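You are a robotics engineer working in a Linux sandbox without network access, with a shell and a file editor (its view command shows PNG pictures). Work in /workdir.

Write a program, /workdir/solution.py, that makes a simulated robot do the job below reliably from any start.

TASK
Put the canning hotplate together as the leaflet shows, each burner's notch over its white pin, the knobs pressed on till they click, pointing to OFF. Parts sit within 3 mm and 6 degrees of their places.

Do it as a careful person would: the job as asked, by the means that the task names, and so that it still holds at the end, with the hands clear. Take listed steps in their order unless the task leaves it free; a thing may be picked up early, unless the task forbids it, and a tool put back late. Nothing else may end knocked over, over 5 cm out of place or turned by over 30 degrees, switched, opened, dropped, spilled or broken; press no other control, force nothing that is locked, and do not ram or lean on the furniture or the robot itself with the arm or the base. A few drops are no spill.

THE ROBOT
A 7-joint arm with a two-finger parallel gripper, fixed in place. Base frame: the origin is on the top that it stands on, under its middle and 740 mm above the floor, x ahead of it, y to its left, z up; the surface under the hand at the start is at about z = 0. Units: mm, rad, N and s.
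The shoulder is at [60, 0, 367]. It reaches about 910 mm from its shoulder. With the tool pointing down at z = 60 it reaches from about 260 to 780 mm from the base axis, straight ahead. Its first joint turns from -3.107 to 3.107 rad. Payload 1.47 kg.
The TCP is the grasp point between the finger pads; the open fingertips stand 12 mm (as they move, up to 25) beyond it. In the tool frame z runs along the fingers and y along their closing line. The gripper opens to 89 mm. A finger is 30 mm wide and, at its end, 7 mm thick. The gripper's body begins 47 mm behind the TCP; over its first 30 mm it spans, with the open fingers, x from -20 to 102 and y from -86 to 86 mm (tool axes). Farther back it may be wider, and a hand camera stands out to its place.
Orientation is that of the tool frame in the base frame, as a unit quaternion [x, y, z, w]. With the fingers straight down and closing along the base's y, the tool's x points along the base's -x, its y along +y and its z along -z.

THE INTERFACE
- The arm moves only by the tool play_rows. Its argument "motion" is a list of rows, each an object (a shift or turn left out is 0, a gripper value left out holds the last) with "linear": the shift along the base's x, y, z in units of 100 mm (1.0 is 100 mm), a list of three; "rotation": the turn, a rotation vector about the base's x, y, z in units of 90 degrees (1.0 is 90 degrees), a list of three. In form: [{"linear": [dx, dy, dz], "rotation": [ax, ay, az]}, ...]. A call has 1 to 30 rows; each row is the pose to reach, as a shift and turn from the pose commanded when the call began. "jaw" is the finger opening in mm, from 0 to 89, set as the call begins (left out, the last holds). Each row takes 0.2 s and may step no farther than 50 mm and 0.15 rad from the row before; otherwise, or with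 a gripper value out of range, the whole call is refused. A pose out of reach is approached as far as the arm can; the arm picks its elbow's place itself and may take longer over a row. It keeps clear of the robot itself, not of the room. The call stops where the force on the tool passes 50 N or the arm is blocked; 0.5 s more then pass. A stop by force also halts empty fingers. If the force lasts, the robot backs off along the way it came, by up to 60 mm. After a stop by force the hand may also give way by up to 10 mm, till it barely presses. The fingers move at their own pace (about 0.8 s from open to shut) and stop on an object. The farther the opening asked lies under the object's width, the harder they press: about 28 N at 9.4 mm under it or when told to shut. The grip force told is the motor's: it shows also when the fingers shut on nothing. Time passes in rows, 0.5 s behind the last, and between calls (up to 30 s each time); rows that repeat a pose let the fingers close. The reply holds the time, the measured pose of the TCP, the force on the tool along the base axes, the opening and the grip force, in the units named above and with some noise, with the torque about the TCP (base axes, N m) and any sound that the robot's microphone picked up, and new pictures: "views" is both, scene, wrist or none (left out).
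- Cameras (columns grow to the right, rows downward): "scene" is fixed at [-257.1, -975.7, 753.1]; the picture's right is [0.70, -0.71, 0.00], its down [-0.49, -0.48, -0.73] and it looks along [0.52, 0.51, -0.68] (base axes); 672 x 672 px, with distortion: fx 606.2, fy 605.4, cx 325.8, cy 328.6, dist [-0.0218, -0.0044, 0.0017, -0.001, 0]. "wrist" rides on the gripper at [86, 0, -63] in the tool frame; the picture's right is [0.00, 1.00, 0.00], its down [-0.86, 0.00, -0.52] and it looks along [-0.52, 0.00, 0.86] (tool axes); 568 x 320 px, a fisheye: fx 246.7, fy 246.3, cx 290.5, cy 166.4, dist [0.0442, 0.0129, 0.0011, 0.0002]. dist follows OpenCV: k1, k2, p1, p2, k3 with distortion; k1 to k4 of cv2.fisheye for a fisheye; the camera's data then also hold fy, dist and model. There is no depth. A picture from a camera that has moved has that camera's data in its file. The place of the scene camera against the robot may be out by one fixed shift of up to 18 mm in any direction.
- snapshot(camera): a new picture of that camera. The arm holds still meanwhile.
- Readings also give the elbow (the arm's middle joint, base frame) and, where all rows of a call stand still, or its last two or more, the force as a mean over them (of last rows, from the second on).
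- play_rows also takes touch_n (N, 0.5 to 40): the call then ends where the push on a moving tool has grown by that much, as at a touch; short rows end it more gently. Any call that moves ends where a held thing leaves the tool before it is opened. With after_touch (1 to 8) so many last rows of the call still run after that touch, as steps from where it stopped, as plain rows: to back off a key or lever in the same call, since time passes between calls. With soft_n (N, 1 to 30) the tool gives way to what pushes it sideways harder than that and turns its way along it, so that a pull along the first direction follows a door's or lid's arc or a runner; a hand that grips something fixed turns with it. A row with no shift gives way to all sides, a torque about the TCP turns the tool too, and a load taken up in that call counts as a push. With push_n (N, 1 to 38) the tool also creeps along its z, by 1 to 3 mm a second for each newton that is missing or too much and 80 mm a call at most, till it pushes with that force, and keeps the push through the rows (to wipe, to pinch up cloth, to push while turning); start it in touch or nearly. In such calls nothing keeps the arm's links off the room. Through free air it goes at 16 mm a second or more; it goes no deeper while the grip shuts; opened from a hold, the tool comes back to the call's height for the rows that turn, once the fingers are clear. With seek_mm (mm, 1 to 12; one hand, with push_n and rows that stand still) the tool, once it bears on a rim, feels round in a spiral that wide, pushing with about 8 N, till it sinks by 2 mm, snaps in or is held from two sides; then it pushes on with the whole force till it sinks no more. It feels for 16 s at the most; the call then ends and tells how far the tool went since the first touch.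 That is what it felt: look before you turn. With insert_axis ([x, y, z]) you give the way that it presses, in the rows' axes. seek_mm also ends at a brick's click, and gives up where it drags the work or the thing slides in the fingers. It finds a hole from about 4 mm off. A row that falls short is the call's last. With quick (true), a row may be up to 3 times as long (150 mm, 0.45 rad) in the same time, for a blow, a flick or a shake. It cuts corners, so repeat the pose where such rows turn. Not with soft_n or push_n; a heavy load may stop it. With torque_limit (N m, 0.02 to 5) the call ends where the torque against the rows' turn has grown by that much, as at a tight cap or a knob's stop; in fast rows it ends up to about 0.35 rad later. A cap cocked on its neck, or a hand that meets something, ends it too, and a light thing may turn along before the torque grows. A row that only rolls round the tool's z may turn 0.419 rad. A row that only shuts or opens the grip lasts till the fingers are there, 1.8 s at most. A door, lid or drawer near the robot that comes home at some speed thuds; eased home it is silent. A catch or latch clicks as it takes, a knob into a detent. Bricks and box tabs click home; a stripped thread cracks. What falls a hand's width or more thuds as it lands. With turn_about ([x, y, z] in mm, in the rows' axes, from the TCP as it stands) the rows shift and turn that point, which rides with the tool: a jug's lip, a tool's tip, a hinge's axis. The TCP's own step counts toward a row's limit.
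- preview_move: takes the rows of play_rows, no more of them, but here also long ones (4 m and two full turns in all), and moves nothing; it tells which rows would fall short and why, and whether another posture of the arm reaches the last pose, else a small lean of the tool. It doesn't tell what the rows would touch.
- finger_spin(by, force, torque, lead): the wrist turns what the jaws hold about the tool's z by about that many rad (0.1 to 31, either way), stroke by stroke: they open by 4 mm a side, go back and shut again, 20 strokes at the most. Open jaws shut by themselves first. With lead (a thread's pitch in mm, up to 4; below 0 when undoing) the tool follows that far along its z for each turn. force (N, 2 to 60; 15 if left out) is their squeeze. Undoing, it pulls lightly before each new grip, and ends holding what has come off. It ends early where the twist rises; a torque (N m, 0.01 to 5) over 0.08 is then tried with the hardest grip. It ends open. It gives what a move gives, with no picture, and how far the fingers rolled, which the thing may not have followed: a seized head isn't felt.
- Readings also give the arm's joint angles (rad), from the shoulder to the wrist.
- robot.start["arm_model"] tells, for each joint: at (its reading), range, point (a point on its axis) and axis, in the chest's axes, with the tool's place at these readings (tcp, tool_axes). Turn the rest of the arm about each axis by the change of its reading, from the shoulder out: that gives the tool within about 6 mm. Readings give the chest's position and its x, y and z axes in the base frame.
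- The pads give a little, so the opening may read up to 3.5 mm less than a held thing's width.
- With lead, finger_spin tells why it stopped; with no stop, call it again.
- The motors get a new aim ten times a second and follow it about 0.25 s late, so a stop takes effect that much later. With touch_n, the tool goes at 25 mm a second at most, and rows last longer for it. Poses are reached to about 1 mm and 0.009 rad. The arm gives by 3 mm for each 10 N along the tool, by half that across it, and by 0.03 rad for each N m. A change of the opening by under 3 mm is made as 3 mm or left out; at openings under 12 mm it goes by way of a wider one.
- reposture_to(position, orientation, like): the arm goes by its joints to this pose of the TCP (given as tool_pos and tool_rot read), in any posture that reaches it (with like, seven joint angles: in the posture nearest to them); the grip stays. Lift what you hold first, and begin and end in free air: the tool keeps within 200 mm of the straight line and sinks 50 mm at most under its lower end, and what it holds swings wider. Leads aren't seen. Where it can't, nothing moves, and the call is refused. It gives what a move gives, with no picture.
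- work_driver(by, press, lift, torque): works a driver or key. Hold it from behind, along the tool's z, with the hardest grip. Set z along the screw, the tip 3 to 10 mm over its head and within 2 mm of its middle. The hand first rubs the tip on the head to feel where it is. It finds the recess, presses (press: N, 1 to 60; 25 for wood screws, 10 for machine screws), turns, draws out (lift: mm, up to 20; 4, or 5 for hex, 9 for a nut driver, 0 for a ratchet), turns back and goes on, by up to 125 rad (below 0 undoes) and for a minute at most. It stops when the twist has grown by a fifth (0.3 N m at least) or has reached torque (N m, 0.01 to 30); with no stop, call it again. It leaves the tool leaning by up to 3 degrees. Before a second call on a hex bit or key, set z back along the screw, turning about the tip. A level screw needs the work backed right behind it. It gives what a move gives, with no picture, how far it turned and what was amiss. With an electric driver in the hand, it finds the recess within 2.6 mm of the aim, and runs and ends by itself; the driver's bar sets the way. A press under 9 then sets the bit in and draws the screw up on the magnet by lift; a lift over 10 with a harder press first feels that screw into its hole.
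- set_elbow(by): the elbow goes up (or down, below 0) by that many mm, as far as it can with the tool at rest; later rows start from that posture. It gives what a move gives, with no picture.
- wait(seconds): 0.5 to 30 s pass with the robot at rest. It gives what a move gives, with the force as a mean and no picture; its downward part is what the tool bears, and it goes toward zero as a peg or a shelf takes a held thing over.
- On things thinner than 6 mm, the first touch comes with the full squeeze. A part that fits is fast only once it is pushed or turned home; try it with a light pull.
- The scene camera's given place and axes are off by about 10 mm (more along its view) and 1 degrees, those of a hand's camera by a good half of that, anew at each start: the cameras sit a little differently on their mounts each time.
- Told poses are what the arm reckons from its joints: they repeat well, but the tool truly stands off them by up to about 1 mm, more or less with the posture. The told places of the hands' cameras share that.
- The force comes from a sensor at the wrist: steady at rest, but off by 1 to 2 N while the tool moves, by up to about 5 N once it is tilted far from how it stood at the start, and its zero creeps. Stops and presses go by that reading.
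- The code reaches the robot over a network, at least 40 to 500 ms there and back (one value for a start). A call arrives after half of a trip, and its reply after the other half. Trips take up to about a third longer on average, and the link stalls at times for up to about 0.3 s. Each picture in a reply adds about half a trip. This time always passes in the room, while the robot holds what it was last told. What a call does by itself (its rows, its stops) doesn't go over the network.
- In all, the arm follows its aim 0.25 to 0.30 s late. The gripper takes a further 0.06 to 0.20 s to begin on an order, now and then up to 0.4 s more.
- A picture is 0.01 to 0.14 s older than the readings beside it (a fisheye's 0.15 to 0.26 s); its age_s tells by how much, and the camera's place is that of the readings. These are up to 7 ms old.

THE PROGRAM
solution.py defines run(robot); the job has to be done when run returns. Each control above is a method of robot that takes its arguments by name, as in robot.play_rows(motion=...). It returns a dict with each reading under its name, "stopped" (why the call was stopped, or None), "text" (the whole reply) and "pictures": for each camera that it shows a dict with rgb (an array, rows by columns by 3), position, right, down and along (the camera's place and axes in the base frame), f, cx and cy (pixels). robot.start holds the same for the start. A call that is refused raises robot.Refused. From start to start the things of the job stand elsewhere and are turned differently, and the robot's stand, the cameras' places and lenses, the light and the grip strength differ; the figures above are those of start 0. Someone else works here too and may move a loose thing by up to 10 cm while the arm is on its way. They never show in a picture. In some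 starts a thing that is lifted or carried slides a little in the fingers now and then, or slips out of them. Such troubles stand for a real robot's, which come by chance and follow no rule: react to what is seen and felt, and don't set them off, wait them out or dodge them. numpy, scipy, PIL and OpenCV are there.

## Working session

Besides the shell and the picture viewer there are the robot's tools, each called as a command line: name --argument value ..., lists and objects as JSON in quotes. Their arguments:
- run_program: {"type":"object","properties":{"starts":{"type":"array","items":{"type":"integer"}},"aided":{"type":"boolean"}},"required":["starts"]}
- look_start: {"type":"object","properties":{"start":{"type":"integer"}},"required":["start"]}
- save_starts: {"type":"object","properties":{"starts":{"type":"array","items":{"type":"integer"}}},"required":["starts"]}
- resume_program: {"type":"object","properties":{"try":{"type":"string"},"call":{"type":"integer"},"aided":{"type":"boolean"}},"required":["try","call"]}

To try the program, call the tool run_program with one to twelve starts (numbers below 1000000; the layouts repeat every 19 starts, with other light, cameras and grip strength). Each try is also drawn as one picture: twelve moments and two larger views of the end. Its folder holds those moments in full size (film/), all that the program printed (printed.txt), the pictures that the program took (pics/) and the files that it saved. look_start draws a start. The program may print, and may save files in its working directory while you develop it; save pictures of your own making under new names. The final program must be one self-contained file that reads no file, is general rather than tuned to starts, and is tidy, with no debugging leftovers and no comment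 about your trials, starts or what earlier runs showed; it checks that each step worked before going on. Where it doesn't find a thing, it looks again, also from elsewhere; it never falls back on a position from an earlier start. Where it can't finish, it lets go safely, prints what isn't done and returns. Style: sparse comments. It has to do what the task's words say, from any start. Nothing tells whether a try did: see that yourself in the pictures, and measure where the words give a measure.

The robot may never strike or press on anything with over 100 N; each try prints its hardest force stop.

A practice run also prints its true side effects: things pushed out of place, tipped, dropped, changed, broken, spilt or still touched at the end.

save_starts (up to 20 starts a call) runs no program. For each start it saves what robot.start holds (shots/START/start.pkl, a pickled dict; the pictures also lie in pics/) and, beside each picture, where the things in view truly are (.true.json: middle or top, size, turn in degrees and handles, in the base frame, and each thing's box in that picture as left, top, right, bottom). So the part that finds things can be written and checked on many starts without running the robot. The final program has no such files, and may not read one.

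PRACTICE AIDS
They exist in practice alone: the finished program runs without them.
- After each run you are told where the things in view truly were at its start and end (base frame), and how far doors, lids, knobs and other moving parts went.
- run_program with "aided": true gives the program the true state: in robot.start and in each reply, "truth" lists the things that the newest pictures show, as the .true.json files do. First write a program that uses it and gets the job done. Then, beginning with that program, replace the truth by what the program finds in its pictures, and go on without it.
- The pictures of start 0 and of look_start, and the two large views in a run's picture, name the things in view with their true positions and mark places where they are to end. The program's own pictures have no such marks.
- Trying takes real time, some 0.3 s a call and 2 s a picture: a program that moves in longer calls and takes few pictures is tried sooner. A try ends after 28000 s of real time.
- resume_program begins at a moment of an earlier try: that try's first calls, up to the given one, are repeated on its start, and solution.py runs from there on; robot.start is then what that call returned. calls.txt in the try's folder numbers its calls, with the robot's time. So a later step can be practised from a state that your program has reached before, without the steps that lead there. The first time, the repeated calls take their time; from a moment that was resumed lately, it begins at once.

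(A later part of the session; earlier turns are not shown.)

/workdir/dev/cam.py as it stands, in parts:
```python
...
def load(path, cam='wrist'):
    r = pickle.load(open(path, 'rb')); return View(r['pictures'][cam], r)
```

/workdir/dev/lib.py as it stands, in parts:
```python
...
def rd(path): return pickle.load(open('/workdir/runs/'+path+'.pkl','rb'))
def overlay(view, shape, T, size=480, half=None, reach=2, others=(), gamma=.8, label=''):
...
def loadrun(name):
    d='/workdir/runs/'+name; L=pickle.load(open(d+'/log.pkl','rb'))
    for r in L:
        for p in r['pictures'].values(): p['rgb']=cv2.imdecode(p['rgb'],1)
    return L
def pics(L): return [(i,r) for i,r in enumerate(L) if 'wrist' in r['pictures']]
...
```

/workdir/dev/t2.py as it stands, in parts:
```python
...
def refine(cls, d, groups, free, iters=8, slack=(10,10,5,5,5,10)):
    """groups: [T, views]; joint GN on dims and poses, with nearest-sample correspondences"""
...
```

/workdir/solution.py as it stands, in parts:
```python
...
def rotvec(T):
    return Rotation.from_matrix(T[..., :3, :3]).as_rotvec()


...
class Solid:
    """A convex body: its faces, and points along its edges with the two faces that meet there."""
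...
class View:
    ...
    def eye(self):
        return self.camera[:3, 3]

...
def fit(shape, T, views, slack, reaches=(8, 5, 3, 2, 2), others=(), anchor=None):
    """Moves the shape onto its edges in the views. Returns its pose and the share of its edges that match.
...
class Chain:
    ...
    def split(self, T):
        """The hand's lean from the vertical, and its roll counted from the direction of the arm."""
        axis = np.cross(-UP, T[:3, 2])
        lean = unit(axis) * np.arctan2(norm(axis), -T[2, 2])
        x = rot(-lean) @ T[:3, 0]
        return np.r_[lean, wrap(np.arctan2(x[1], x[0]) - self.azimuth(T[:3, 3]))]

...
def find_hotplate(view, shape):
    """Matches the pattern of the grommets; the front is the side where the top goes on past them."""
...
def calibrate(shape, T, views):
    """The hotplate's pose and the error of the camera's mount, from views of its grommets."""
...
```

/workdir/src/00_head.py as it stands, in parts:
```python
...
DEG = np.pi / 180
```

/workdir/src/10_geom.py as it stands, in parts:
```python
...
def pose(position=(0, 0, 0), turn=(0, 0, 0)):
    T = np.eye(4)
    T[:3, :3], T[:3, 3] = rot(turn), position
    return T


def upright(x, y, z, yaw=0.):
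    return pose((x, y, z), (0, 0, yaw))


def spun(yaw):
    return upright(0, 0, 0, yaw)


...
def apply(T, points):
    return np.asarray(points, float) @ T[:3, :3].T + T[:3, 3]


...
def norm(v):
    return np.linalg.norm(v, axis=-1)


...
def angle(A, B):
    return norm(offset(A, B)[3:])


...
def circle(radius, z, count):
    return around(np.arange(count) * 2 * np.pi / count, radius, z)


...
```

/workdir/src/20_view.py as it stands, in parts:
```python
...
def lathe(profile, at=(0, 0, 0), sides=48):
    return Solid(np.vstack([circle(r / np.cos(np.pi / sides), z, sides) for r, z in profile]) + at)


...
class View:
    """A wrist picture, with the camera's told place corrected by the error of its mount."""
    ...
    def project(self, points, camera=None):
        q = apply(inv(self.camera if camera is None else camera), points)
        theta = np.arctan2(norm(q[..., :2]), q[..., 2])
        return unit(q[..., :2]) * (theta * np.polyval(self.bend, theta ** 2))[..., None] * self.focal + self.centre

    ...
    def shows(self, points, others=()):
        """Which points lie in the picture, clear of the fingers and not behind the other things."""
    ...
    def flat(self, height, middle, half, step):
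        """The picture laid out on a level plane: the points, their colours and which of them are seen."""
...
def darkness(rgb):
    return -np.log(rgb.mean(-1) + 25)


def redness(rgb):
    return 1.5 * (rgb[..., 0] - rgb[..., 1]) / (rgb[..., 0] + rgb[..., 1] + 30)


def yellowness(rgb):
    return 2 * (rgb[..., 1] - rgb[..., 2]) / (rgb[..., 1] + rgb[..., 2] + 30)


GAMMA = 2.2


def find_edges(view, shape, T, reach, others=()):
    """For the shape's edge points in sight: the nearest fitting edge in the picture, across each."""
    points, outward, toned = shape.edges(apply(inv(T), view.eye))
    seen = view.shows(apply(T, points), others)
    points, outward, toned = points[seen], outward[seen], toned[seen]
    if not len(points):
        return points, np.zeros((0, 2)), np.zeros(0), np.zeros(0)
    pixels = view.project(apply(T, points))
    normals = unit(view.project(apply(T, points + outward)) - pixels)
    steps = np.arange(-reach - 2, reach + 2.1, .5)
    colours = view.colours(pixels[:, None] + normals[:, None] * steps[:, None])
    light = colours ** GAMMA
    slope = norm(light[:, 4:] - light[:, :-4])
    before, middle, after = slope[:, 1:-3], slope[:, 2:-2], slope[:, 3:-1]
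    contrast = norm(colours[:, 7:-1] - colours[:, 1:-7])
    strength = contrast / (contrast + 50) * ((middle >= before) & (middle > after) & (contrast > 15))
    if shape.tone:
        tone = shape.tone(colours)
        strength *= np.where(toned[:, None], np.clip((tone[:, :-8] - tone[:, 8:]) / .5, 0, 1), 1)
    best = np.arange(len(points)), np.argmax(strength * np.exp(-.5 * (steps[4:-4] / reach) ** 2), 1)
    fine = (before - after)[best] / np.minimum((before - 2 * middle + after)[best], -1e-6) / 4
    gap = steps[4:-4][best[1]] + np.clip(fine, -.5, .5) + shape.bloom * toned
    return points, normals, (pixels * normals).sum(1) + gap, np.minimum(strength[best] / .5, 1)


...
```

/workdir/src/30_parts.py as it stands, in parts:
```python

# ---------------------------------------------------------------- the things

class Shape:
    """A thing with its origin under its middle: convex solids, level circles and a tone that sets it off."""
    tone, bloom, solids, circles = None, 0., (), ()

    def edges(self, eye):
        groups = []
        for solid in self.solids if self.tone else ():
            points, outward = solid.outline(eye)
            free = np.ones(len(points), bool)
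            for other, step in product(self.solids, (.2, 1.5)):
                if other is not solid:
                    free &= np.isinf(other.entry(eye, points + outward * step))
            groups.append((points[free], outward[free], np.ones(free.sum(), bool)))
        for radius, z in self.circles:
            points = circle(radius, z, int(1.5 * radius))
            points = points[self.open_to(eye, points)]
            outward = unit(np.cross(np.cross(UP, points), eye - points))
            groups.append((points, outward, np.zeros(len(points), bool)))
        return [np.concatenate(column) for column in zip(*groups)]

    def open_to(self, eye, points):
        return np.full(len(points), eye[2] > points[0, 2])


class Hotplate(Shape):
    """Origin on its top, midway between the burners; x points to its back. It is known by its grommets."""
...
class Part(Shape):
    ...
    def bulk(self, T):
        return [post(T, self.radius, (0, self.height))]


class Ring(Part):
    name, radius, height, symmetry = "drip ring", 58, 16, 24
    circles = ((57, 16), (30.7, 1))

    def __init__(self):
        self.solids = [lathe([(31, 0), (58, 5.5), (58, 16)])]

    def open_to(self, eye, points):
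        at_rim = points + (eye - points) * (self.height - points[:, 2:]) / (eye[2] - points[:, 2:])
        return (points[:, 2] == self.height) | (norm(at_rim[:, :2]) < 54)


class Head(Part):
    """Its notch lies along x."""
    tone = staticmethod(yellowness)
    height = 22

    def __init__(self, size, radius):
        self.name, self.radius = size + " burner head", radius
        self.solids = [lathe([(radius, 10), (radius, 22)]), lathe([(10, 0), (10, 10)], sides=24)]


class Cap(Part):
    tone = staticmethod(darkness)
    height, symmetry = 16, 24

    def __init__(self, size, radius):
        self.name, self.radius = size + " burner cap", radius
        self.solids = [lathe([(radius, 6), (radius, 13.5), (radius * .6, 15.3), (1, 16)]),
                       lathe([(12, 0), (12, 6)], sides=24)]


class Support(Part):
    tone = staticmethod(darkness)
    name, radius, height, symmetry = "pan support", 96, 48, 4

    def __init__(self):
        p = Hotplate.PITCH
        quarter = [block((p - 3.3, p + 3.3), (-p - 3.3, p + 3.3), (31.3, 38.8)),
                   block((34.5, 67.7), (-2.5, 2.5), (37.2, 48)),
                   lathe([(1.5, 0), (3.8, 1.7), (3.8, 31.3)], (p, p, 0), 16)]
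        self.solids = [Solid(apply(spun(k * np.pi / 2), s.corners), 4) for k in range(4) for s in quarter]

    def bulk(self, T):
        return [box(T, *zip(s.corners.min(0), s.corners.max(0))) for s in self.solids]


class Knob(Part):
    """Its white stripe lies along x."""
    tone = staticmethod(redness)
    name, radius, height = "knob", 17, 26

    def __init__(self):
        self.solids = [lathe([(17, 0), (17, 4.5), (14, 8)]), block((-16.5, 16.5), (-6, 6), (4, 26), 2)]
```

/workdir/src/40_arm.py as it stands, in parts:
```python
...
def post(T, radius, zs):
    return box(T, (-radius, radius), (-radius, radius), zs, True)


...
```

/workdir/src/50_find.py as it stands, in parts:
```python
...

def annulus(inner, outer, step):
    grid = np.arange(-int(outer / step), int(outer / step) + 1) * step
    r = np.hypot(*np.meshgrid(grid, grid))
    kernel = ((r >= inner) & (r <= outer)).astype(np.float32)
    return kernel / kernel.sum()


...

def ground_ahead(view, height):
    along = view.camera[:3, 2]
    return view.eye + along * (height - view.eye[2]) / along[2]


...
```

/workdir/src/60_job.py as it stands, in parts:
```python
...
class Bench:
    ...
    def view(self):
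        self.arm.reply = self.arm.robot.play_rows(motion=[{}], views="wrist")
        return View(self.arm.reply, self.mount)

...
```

```bash
cd /workdir; python3 - <<'E'
p='src/20_view.py'; s=open(p).read()
s=s.replace("GAMMA = 2.2\n\n\n","").replace("colours ** GAMMA","colours ** 2.2  # the lens blurs in linear light").replace(" + shape.bloom * toned","")
s+='''

def polar_grid(reach, step):
    grid = np.arange(-int(reach / step), int(reach / step) + 1) * step
    return grid[:, None] + 1j * grid


def mean_over(values, inner, outer, step, harmonic=0):
    """At each point, the mean of the values over a ring round it."""
    grid = polar_grid(outer, step)
    kernel = (np.abs(grid) >= inner) & (np.abs(grid) <= outer)
    kernel = kernel / kernel.sum() * np.exp(-1j * harmonic * np.angle(grid))
    total = cv2.filter2D(values.real.astype(np.float32), -1, kernel.real)
    return total - cv2.filter2D(values.imag.astype(np.float32), -1, kernel.imag) if harmonic else total


def roundness(colours, radius, step):
    """At each point, how well the edges round it follow a circle of that radius."""
    gradient = cv2.Sobel(colours, -1, 0, 1) + 1j * cv2.Sobel(colours, -1, 1, 0)
    squares = (gradient ** 2).sum(-1)
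    return mean_over(squares / (np.abs(squares) + 50 ** 2), radius - 2, radius + 2, step, 2)


def peaks(score, threshold, apart, most):
    score = score.astype(np.float32)
    top = (score > threshold) & (score == cv2.dilate(score, np.ones((2 * apart + 1,) * 2)))
    return sorted(map(tuple, np.argwhere(top)), key=lambda at: -score[at])[:most]
'''
open(p,'w').write(s)
p='src/50_find.py'; s=open(p).read()
s=s[:s.index("def annulus")]+s[s.index("def ground_ahead"):]
open(p,'w').write(s)
p='src/30_parts.py'; s=open(p).read()
s=s.replace("tone, bloom, solids, circles = None, 0., (), ()","tone, solids, circles = None, (), ()")
s=s.replace('''        return [post(T, self.radius, (0, self.height))]
''','''        return [post(T, self.radius, (0, self.height))]

    def guesses(self, view, level, middle, half):
        """Poses at which it may stand on that level, the likeliest first."""
        points, colours, seen = view.flat(level + self.sighted_at, middle, half + 1.5 * self.radius, STEP)
        score, yaw = self.likeness(colours, seen)
        yaw = np.broadcast_to(yaw, seen.shape)
        return [upright(*points[at][:2], level, yaw[at]) for at in peaks(score * seen, .2, 12, 3)]

    def likeness(self, colours, seen):
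        tone, r = self.tone(colours), self.radius
        contrast = mean_over(tone, 0, r - 2, STEP) - mean_over(tone, r + 4, r + 10, STEP)
        hue = mean_over(self.coloured(colours), .5 * r, r - 2, STEP)
        return np.clip(contrast / .5, 0, 1) * hue * (.3 + roundness(colours, r, STEP)), 0.

    def looks_right(self, T, view):
        """The share of its top that has its colour."""
        points = apply(T, self.face)
        points = points[view.shows(points)]
        return self.coloured(view.colours(view.project(points[None]))).mean() if len(points) else 0.
''')
s=s.replace("# ---------------------------------------------------------------- the things\n","# ---------------------------------------------------------------- the things\n\nSTEP = 1.5\n\n")
s=s.replace('''        self.solids = [lathe([(31, 0), (58, 5.5), (58, 16)])]
''','''        self.solids = [lathe([(31, 0), (58, 5.5), (58, 16)])]
        self.sighted_at, self.face = 16, circle(44, 4, 24)

    def coloured(self, rgb):
        return np.abs(redness(rgb)) < .25

    def likeness(self, colours, seen):
        return roundness(colours, 56.5, STEP), 0.
''')
s=s.replace('''lathe([(10, 0), (10, 10)], sides=24)]
''','''lathe([(10, 0), (10, 10)], sides=24)]
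        self.sighted_at, self.face = 17, circle(.8 * radius, 22, 25)

    def coloured(self, rgb):
        return (yellowness(rgb) > .3) & (redness(rgb) < .45)
''')
s=s.replace('''                       lathe([(12, 0), (12, 6)], sides=24)]
''','''                       lathe([(12, 0), (12, 6)], sides=24)]
        self.sighted_at, self.face = 10, circle(.7 * radius, 15, 24)

    def coloured(self, rgb):
        return (np.ptp(rgb, axis=-1) < 20 + .2 * rgb.mean(-1)) & (rgb.mean(-1) < 150)
''')
s=s.replace('''for k in range(4) for s in quarter]
''','''for k in range(4) for s in quarter]
        self.sighted_at = 35
        self.face = np.array([apply(spun(k * np.pi / 2), (p, y, 35)) for k in range(4) for y in range(-60, 61, 12)])

    coloured = Cap.coloured

    def likeness(self, colours, seen):
        thin = cv2.morphologyEx(darkness(colours), cv2.MORPH_TOPHAT, np.ones((13, 13)))
        thin = (np.minimum(thin, .6) / .6 * seen).astype(np.float32)
        yaws, scores = np.arange(0, 90, 2) * DEG, []
        for yaw in yaws:
            grid = polar_grid(105, STEP) * np.exp(-1j * yaw)
            beside = np.abs(np.maximum(np.abs(grid.real), np.abs(grid.imag)) - Hotplate.PITCH)
            bars, gaps = beside < 2.5, (beside > 10) & (beside < 13)
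            scores.append(cv2.filter2D(thin, -1, bars / bars.sum() - gaps / gaps.sum()))
        return np.max(scores, 0), yaws[np.argmax(scores, 0)]
''')
s+='''        self.sighted_at, self.face = 10, circle(11, 8, 24)

    def coloured(self, rgb):
        return redness(rgb) > .35
'''
open(p,'w').write(s)
E
cd dev; cat >> lib.py <<'E'
import os
SH={'drip ring':Ring(),'large burner head':Head('large',28),'small burner head':Head('small',22),'large burner cap':Cap('large',29),'small burner cap':Cap('small',23),'pan support':Support(),'canning hotplate knob':Knob()}
def survey_sets():
    H=Hotplate()
    for n in sorted(os.listdir('/workdir/runs')):
        if n[:3] not in ('009','010') or n in ('010_start8','010_start22'): continue
        L=loadrun(n); P=pics(L); plate,mount=pickle.load(open(f'/workdir/runs/{n}/cal.pkl','rb'))
        yield n,plate,[View(r,mount) for i,r in P[-(2 if n[:3]=='009' else 4):]],[t for t in L[0]['truth'] if t['name'] in SH]
E
cat > t7.py <<'E'
from lib import *
import time, lib
for n,plate,vs,truth in survey_sets():
    print(n); t0=time.time()
    for name,S in SH.items():
        tr=np.array([t['centre'] for t in truth if t['name']==name]); line=''
        for v in vs:
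            mid=ground_ahead(v,4)
            points, colours, seen = v.flat(4 + S.sighted_at, mid, 300 + 1.5 * S.radius, STEP)
            score,yaw=S.likeness(colours,seen)
            for at in peaks(score*seen,.12,12,3):
                d=norm(tr[:,:2]-points[at][:2]).min()
                line+=f" {'+' if d<15 else '-'}{score[at]:.2f}"+(f"({d:.0f})" if d<15 else '')
            line+=' |'
        print('  ',name[:17].ljust(17),line)
print(time.time()-t0)
E
timeout 500 python3 t7.py
```

```text
009_start0
   drip ring          +0.81(1) -0.44 -0.33 | +0.82(2) -0.35 -0.33 |
   large burner head  +0.89(2) -0.26 -0.16 | -0.54 -0.28 -0.22 |
   small burner head  -0.63 -0.20 -0.13 | +0.93(1) -0.24 -0.23 |
   large burner cap   -0.64 -0.24 -0.16 | +1.12(1) -0.54 -0.51 |
   small burner cap   +1.06(2) -0.52 -0.47 | -0.55 -0.52 -0.52 |
   pan support        +0.69(1) -0.60 -0.49 | +0.78(0) -0.36 -0.33 |
   canning hotplate   +0.48(7) -0.43 -0.32 | +1.09(1) |
009_start13
   drip ring          +0.83(2) -0.49 -0.37 | +0.83(5) -0.38 -0.37 |
   large burner head  +1.13(2) -0.15 -0.13 | -0.69 -0.28 -0.22 |
   small burner head  -0.75 -0.21 -0.15 | +1.10(2) -0.23 -0.20 |
   large burner cap   -0.73 -0.23 | +1.00(2) -0.47 -0.36 |
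   small burner cap   +1.16(1) -0.32 -0.16 | -0.53 -0.43 -0.39 |
   pan support        +0.74(1) -0.43 -0.43 | +0.73(1) -0.38 -0.34 |
   canning hotplate   +0.96(1) | +1.02(2) |
009_start4
   drip ring          +0.83(9) -0.48 -0.30 | +0.82(2) -0.31 -0.29 |
   large burner head  +0.98(1) -0.13 -0.13 | -0.55 -0.39 -0.24 |
   small burner head  -0.65 | +0.84(4) -0.31 -0.24 |
   large burner cap   -0.69 -0.49 -0.28 | +1.17(3) -0.47 -0.35 |
   small burner cap   +1.17(3) -0.48 -0.45 | -0.51 -0.44 -0.40 |
   pan support        +0.72(0) -0.61 -0.52 | +0.63(2) -0.37 -0.29 |
   canning hotplate   +1.01(4) -0.32 -0.23 | +1.06(4) |
010_start1
   drip ring          +0.79(6) -0.38 -0.37 | +0.82(6) -0.38 -0.37 | +0.82(2) -0.35 -0.31 | +0.80(2) -0.34 -0.33 |
   large burner head  +0.96(2) | +1.00(1) | -0.61 -0.26 -0.23 | -0.65 -0.19 -0.15 |
   small burner head  -0.66 -0.14 | -0.68 | +0.82(1) -0.28 -0.26 | +0.97(0) -0.25 -0.16 |
   large burner cap   -0.58 -0.20 -0.13 | -0.61 -0.36 -0.33 | +1.19(1) -0.58 -0.46 | +1.18(1) -0.53 -0.52 |
   small burner cap   +1.19(3) -0.43 -0.41 | +1.19(2) -0.61 -0.54 | -0.56 -0.50 -0.49 | -0.63 -0.56 -0.51 |
   pan support        +0.84(1) -0.38 -0.37 | +0.83(2) -0.40 -0.36 | +0.59(2) -0.38 -0.32 | +0.70(1) -0.39 -0.30 |
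   canning hotplate   +0.95(4) -0.31 | +0.94(3) | +1.10(1) | +0.67(1) |
010_start12
   drip ring          +0.81(5) -0.38 -0.36 | +0.80(6) -0.32 -0.28 | +0.79(4) -0.35 -0.32 | +0.79(3) -0.36 -0.31 |
   large burner head  +0.98(2) | +0.93(2) | -0.55 -0.37 -0.24 | -0.50 -0.20 -0.15 |
   small burner head  -0.59 -0.16 -0.15 | -0.62 -0.16 -0.15 | +0.97(3) -0.36 -0.29 | +0.84(2) -0.24 -0.12 |
   large burner cap   -0.61 -0.12 -0.12 | -0.61 -0.21 -0.17 | +1.08(2) -0.51 -0.44 | +1.15(2) -0.47 -0.45 |
   small burner cap   +1.07(1) -0.34 -0.33 | +1.08(4) -0.35 -0.34 | -0.46 -0.39 -0.39 | -0.47 -0.39 -0.35 |
   pan support        +0.74(1) -0.34 -0.33 | +0.83(2) -0.32 -0.30 | +0.63(2) -0.32 -0.30 | +0.64(2) -0.32 -0.30 |
   canning hotplate   +0.95(1) -0.31 -0.15 | +0.95(1) | +1.07(3) | +1.08(3) |
010_start14
   drip ring          +0.84(5) -0.34 -0.32 | +0.87(2) -0.32 -0.31 | +0.85(3) -0.35 -0.34 | +0.80(3) -0.36 -0.35 |
   large burner head  +1.00(2) -0.15 -0.13 | +0.99(1) -0.15 -0.14 | -0.64 -0.29 -0.28 | -0.68 -0.25 -0.16 |
   small burner head  -0.63 -0.17 -0.15 | -0.68 -0.15 -0.14 | +0.95(2) -0.25 -0.23 | +0.98(2) -0.15 -0.14 |
   large burner cap   -0.57 -0.12 | -0.64 -0.39 -0.15 | +1.18(1) -0.59 -0.45 | +1.04(3) -0.53 -0.52 |
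   small burner cap   +1.10(1) -0.29 -0.29 | +1.00(1) -0.41 -0.27 | -0.56 -0.56 -0.48 | -0.62 -0.53 -0.49 |
   pan support        +0.67(2) -0.36 -0.35 | +0.83(1) -0.35 -0.33 | +0.62(2) -0.40 -0.36 | +0.66(2) -0.32 -0.27 |
   canning hotplate   +0.91(5) -0.30 | +0.90(3) | +1.09(2) | +1.01(1) |
010_start15
   drip ring          +0.79(1) -0.37 -0.33 | +0.75(1) -0.36 -0.35 | +0.82(1) -0.36 -0.33 | +0.81(3) -0.33 -0.32 |
   large burner head  +1.04(2) -0.35 -0.20 | +0.99(2) -0.35 -0.20 | -0.50 -0.26 -0.24 | -0.53 -0.22 -0.18 |
   small burner head  -0.68 -0.31 -0.18 | -0.65 -0.30 -0.17 | +0.96(3) -0.25 -0.21 | +0.96(3) -0.17 -0.17 |
   large burner cap   -0.59 | -0.59 | +1.17(2) -0.48 -0.46 | +1.06(2) -0.53 -0.52 |
   small burner cap   +1.03(3) -0.15 -0.12 | +0.98(1) -0.15 | -0.55 -0.53 -0.50 | -0.53 -0.48 -0.45 |
   pan support        +0.85(1) -0.34 -0.32 | +0.86(2) -0.33 -0.32 | +0.60(1) -0.40 -0.29 | +0.79(1) -0.30 -0.30 |
   canning hotplate   +0.55(6) -0.29 | +0.49(6) | +1.06(1) | +0.96(1) |
010_start18
   drip ring          +0.83(3) -0.44 -0.34 | +0.81(4) -0.42 -0.39 | +0.78(2) -0.40 -0.36 | +0.83(4) -0.34 -0.32 |
   large burner head  +1.09(1) -0.21 | +1.06(2) -0.22 -0.13 | -0.58 -0.25 -0.21 | -0.47 -0.23 -0.22 |
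   small burner head  -0.67 -0.16 -0.14 | -0.68 -0.15 -0.15 | +0.94(2) -0.24 -0.23 | +1.04(1) -0.27 -0.20 |
   large burner cap   -0.62 | -0.67 -0.22 -0.13 | +1.22(2) -0.52 -0.52 | +1.15(1) -0.57 -0.54 |
   small burner cap   +1.13(3) -0.31 -0.15 | +1.08(1) -0.31 -0.30 | -0.56 -0.52 -0.44 | -0.56 -0.55 -0.51 |
   pan support        +0.82(2) -0.35 -0.32 | +0.83(0) -0.35 -0.32 | +0.72(0) -0.36 -0.35 | +0.79(2) -0.42 -0.34 |
   canning hotplate   +0.86(3) -0.31 | +0.73(3) | +1.08(2) | +1.08(2) |
010_start29
   drip ring          +0.81(4) -0.34 -0.33 | +0.80(4) -0.32 -0.32 | +0.76(4) -0.36 -0.32 | +0.78(5) -0.33 -0.33 |
   large burner head  +0.90(3) | +0.95(1) -0.13 | -0.59 -0.31 -0.27 | -0.57 -0.24 -0.18 |
   small burner head  -0.64 -0.16 -0.13 | -0.63 -0.14 | +0.92(3) -0.28 -0.22 | +0.95(2) -0.18 -0.14 |
   large burner cap   -0.56 -0.16 | -0.60 -0.21 -0.18 | +1.16(2) -0.57 -0.46 | +1.16(1) -0.51 -0.50 |
   small burner cap   +1.14(3) -0.39 -0.34 | +1.09(3) -0.38 -0.36 | -0.56 -0.52 -0.48 | -0.51 -0.48 -0.47 |
   pan support        +0.73(3) -0.41 -0.37 | +0.84(1) -0.33 -0.31 | +0.74(1) -0.39 -0.33 | +0.77(2) -0.35 -0.31 |
   canning hotplate   +0.60(7) -0.30 | +0.63(8) | +1.09(2) | +0.87(3) |
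4.23439621925354
```

```bash
cd /workdir/dev; grep -n "head_\|cap_\|knob_\|ring_" ../runs/005_start17/solution.py | cut -c1-220; cat > t8.py <<'E'
from t2 import *
H=Hotplate()
vs=[View(rd('005_start17/cal%d'%i),np.eye(4)) for i in range(5)]
PL,M,m=calibrate(H,find_hotplate(vs[0],H),vs); print(PL[:3,3],M[:3,3],rotvec(M)/DEG)
pickle.dump((PL,M),open('cal17.pkl','wb'))
V=lambda *ns:[View(rd(n),M) for n in ns]
A='005_start17/';B='007_start17/'
class Hd(Head):
    def __init__(s,d):
        r,z0,z1,c,rs=d; s.solids=[lathe([(r,z0),(r,z1-c),(r-c,z1)]),lathe([(rs,0),(rs,z0)],sides=24)]
class Cp(Cap):
    def __init__(s,d):
        r,z0,z1,r2,z2,z3=d; s.solids=[lathe([(r,z0),(r,z1),(r2,z2),(1,z3)]),lathe([(12,0),(12,z0)],sides=24)]
class Kn(Knob):
    def __init__(s,d):
        r,z0,r2,z1,l,w,h,c,l2=d; s.solids=[lathe([(r,0),(r,z0),(r2,z1)]),Solid([(sx*x,sy*y,z) for sx in(-1,1) for sy in(-1,1) for x,y,z in((l,w,4),(l2,w,h-c),(l2-c,w-c,h))],2)]
class Rg(Ring):
    def __init__(s,d): s.circles=((d[0],16),(d[1],d[2]))
ims=[]
for cls,d,G,free in [
 (Hd,(28,10,22,.8,10),[[upright(256.9,-576.7,8),V(A+'head_a',A+'head_b',A+'head_c')]],[0,1,3,4]),
 (Cp,(29,6,13,18,15.3,16),[[upright(367,-36,8),V(A+'cap_a',A+'cap_b',A+'cal0')]],[0,2,4]),
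 (Kn,(17,4.5,14,8,16.5,6,26,1,16.5),[[upright(32,-580.5,0,81*DEG),V(*[A+'knob_'+c for c in 'abcd'])]],[0,1,2,3,4,5,6,7,8]),
 (Rg,(57,30.7,1),[[upright(167.5,-743.7,8),V(*[A+'ring_'+c for c in 'abc'])]],[0,1,2])]:
    G[0][0],m=fit(cls(d),G[0][0],G[0][1],(5,5,3,3,3,10)); print(cls.__name__,m)
    import io,contextlib
    b=io.StringIO()
    with contextlib.redirect_stdout(b): d=refine(cls,d,G,free,6,(5,5,1,1,1,10))
    print('\n'.join(b.getvalue().split('\n')[5:]))
    ims+=[overlay(v,cls(d),G[0][0],400,gamma=.7) for v in G[0][1]]
grid(ims,5)
E
timeout 500 python3 t8.py
```

```text
134:    lookat(a, 'head_a', (257,-577,20), 115, 0, 0, 22)
135:    lookat(a, 'head_b', (257,-577,20), 150, -10, 35, 12)
136:    lookat(a, 'head_c', (257,-577,20), 150, -10, 45, 8)
137:    lookat(a, 'cap_a', (346,-568,20), 150, 0, 30, 12)
138:    lookat(a, 'cap_b', (346,-568,20), 130, 0, 0, 15)
141:    lookat(a, 'ring_a', (167,-744,20), 170, -40, 5, 5)
142:    lookat(a, 'ring_b', (167,-744,20), 170, -50, 40, 5)
143:    lookat(a, 'ring_c', (167,-744,20), 150, 90, 0, 20)
144:    lookat(a, 'knob_a', (32,-581,13), 110, 0, 0, 25)
145:    lookat(a, 'knob_b', (32,-581,13), 110, -9, 45, 8)
146:    lookat(a, 'knob_c', (32,-581,13), 110, 81, 30, 10)
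147:    lookat(a, 'knob_d', (32,-581,13), 110, 171, 40, 10)
[ 289.82 -329.83   57.75] [1.77 2.58 0.28] [ 0.49 -0.4   0.  ]
Hd 0.9166666666666666Traceback (most recent call last):
  File "/workdir/dev/t8.py", line 28, in <module>
    with contextlib.redirect_stdout(b): d=refine(cls,d,G,free,6,(5,5,1,1,1,10))
                                          ~~~~~~^^^^^^^^^^^^^^^^^^^^^^^^^^^^^^^
  File "/workdir/dev/t2.py", line 23, in refine
    c=(misfit(v,T,(Q,)+f[1:])-r-(A.bloom-S.bloom))/.05; c[D.min(1)>.2]=0; cols.append(c)
                                 ^^^^^^^
AttributeError: 'Hd' object has no attribute 'bloom'
```

View /workdir/dev/a.png

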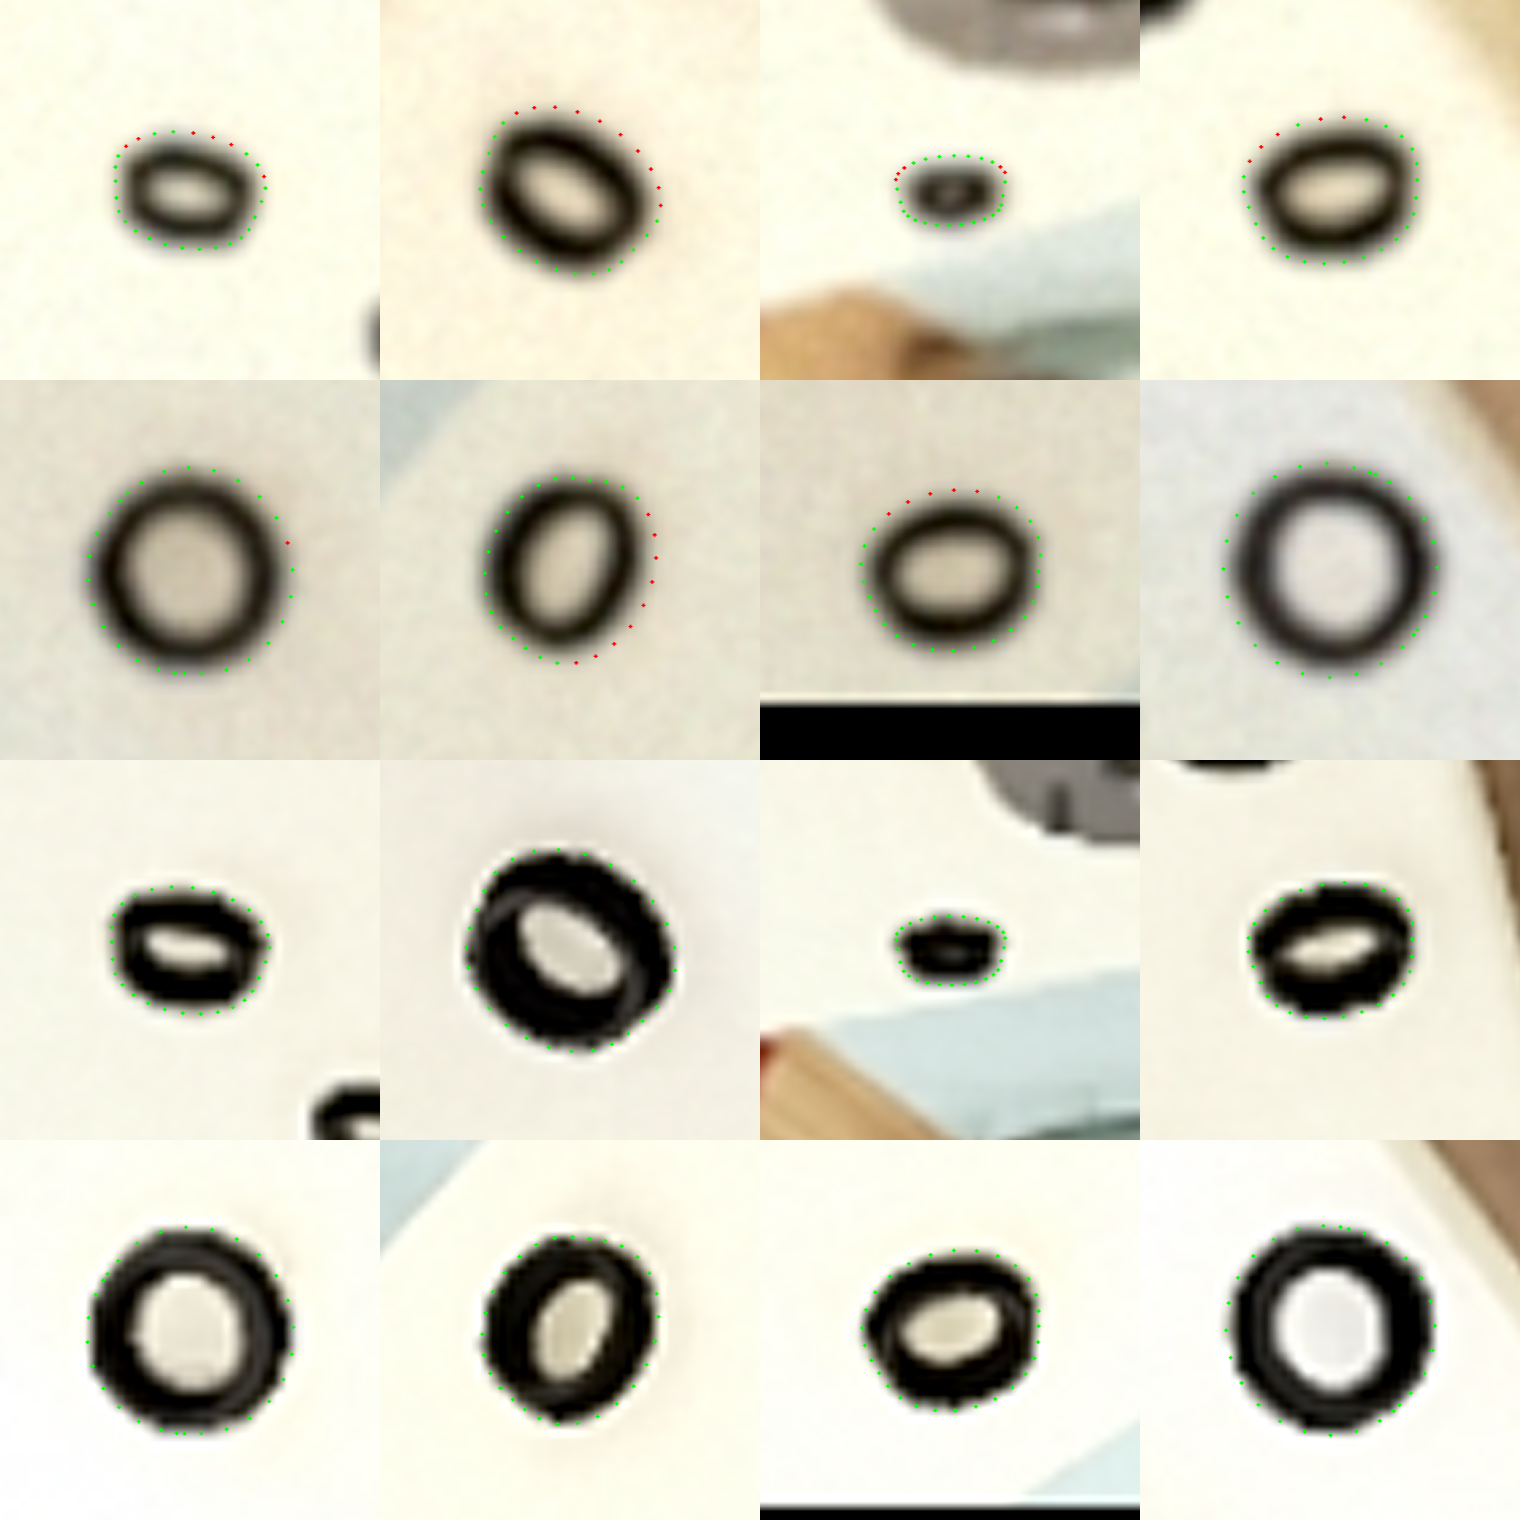

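```bash
cd /workdir/dev; sed -i 's/-r-(A.bloom-S.bloom))/-r)/' t2.py; sed -i "s/(Cp,(29,6,13,18,15.3,16),\[\[upright(367,-36,8)/(Cp,(23,6,13,14,15.3,16),[[upright(346.3,-567.7,8)/; s/A+'cap_b',A+'cal0'/A+'cap_b'/; s/\[0,2,4\]),/[0,1,2,4]),/" t8.py; cat >> t8.py <<'E'
G=[[pose((347.3,-764.7,3.3),np.radians([3.85,0,-11])),V(A+'sup_a',A+'sup_b')]]
b=io.StringIO()
with contextlib.redirect_stdout(b): d=refine(Sup,(3.3,31.3,38.8,3.8,2.5,34.5,37.2,48,67.7,64.5,1.5,1.7,0,0),G,[0,1,2,3,4,5,6,8,9,10,11],6)
print('\n'.join(b.getvalue().split('\n')[5:]))
E
timeout 500 python3 t8.py && python3 -c "
import cv2;a=cv2.imread('a.png');cv2.imwrite('a.png',a)"
```

```text
[ 289.82 -329.83   57.75] [1.77 2.58 0.28] [ 0.49 -0.4   0.  ]
Hd 0.9166666666666666
[28.05 10.03 22.    0.2   9.6 ] rms 0.227 inl 0.95
sd [0.05 0.34 0.26 0.45]
[ 256.83 -576.34    8.16] [ -0.23   0.34 -16.19]

Cp 0.9423076923076923
[23.1   5.27 13.73 14.   15.3  16.  ] rms 0.215 inl 1.0
sd [0.07 0.49 0.49 0.71]
[ 346.12 -567.42    8.07] [ -0.32   0.14 -17.38]

Kn 0.6490066225165563
[17.11  4.48 13.88  8.17 15.83  5.61 26.29  1.6  15.81] rms 0.388 inl 0.84
sd [0.05 0.26 0.49 0.49 0.18 0.05 0.16 0.25 0.07]
[  31.59 -580.29   -0.  ] [-0.56  0.98 80.86]

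Rg 0.8786885245901639
[56.81 30.52  0.91] rms 0.397 inl 0.88
sd [0.06 0.06 0.12]
[ 166.98 -743.65    8.3 ] [ 0.1  -0.61 27.62]

[ 3.43 31.02 38.86  4.07  2.74 34.15 36.77 48.   67.91 64.55  2.46  1.28  0.    0.  ] rms 0.209 inl 0.94
sd [0.04 0.11 0.11 0.04 0.06 0.1  0.16 0.12 0.05 0.36 0.17]
[ 347.15 -764.41    3.51] [  3.52  -0.14 -11.01]
```

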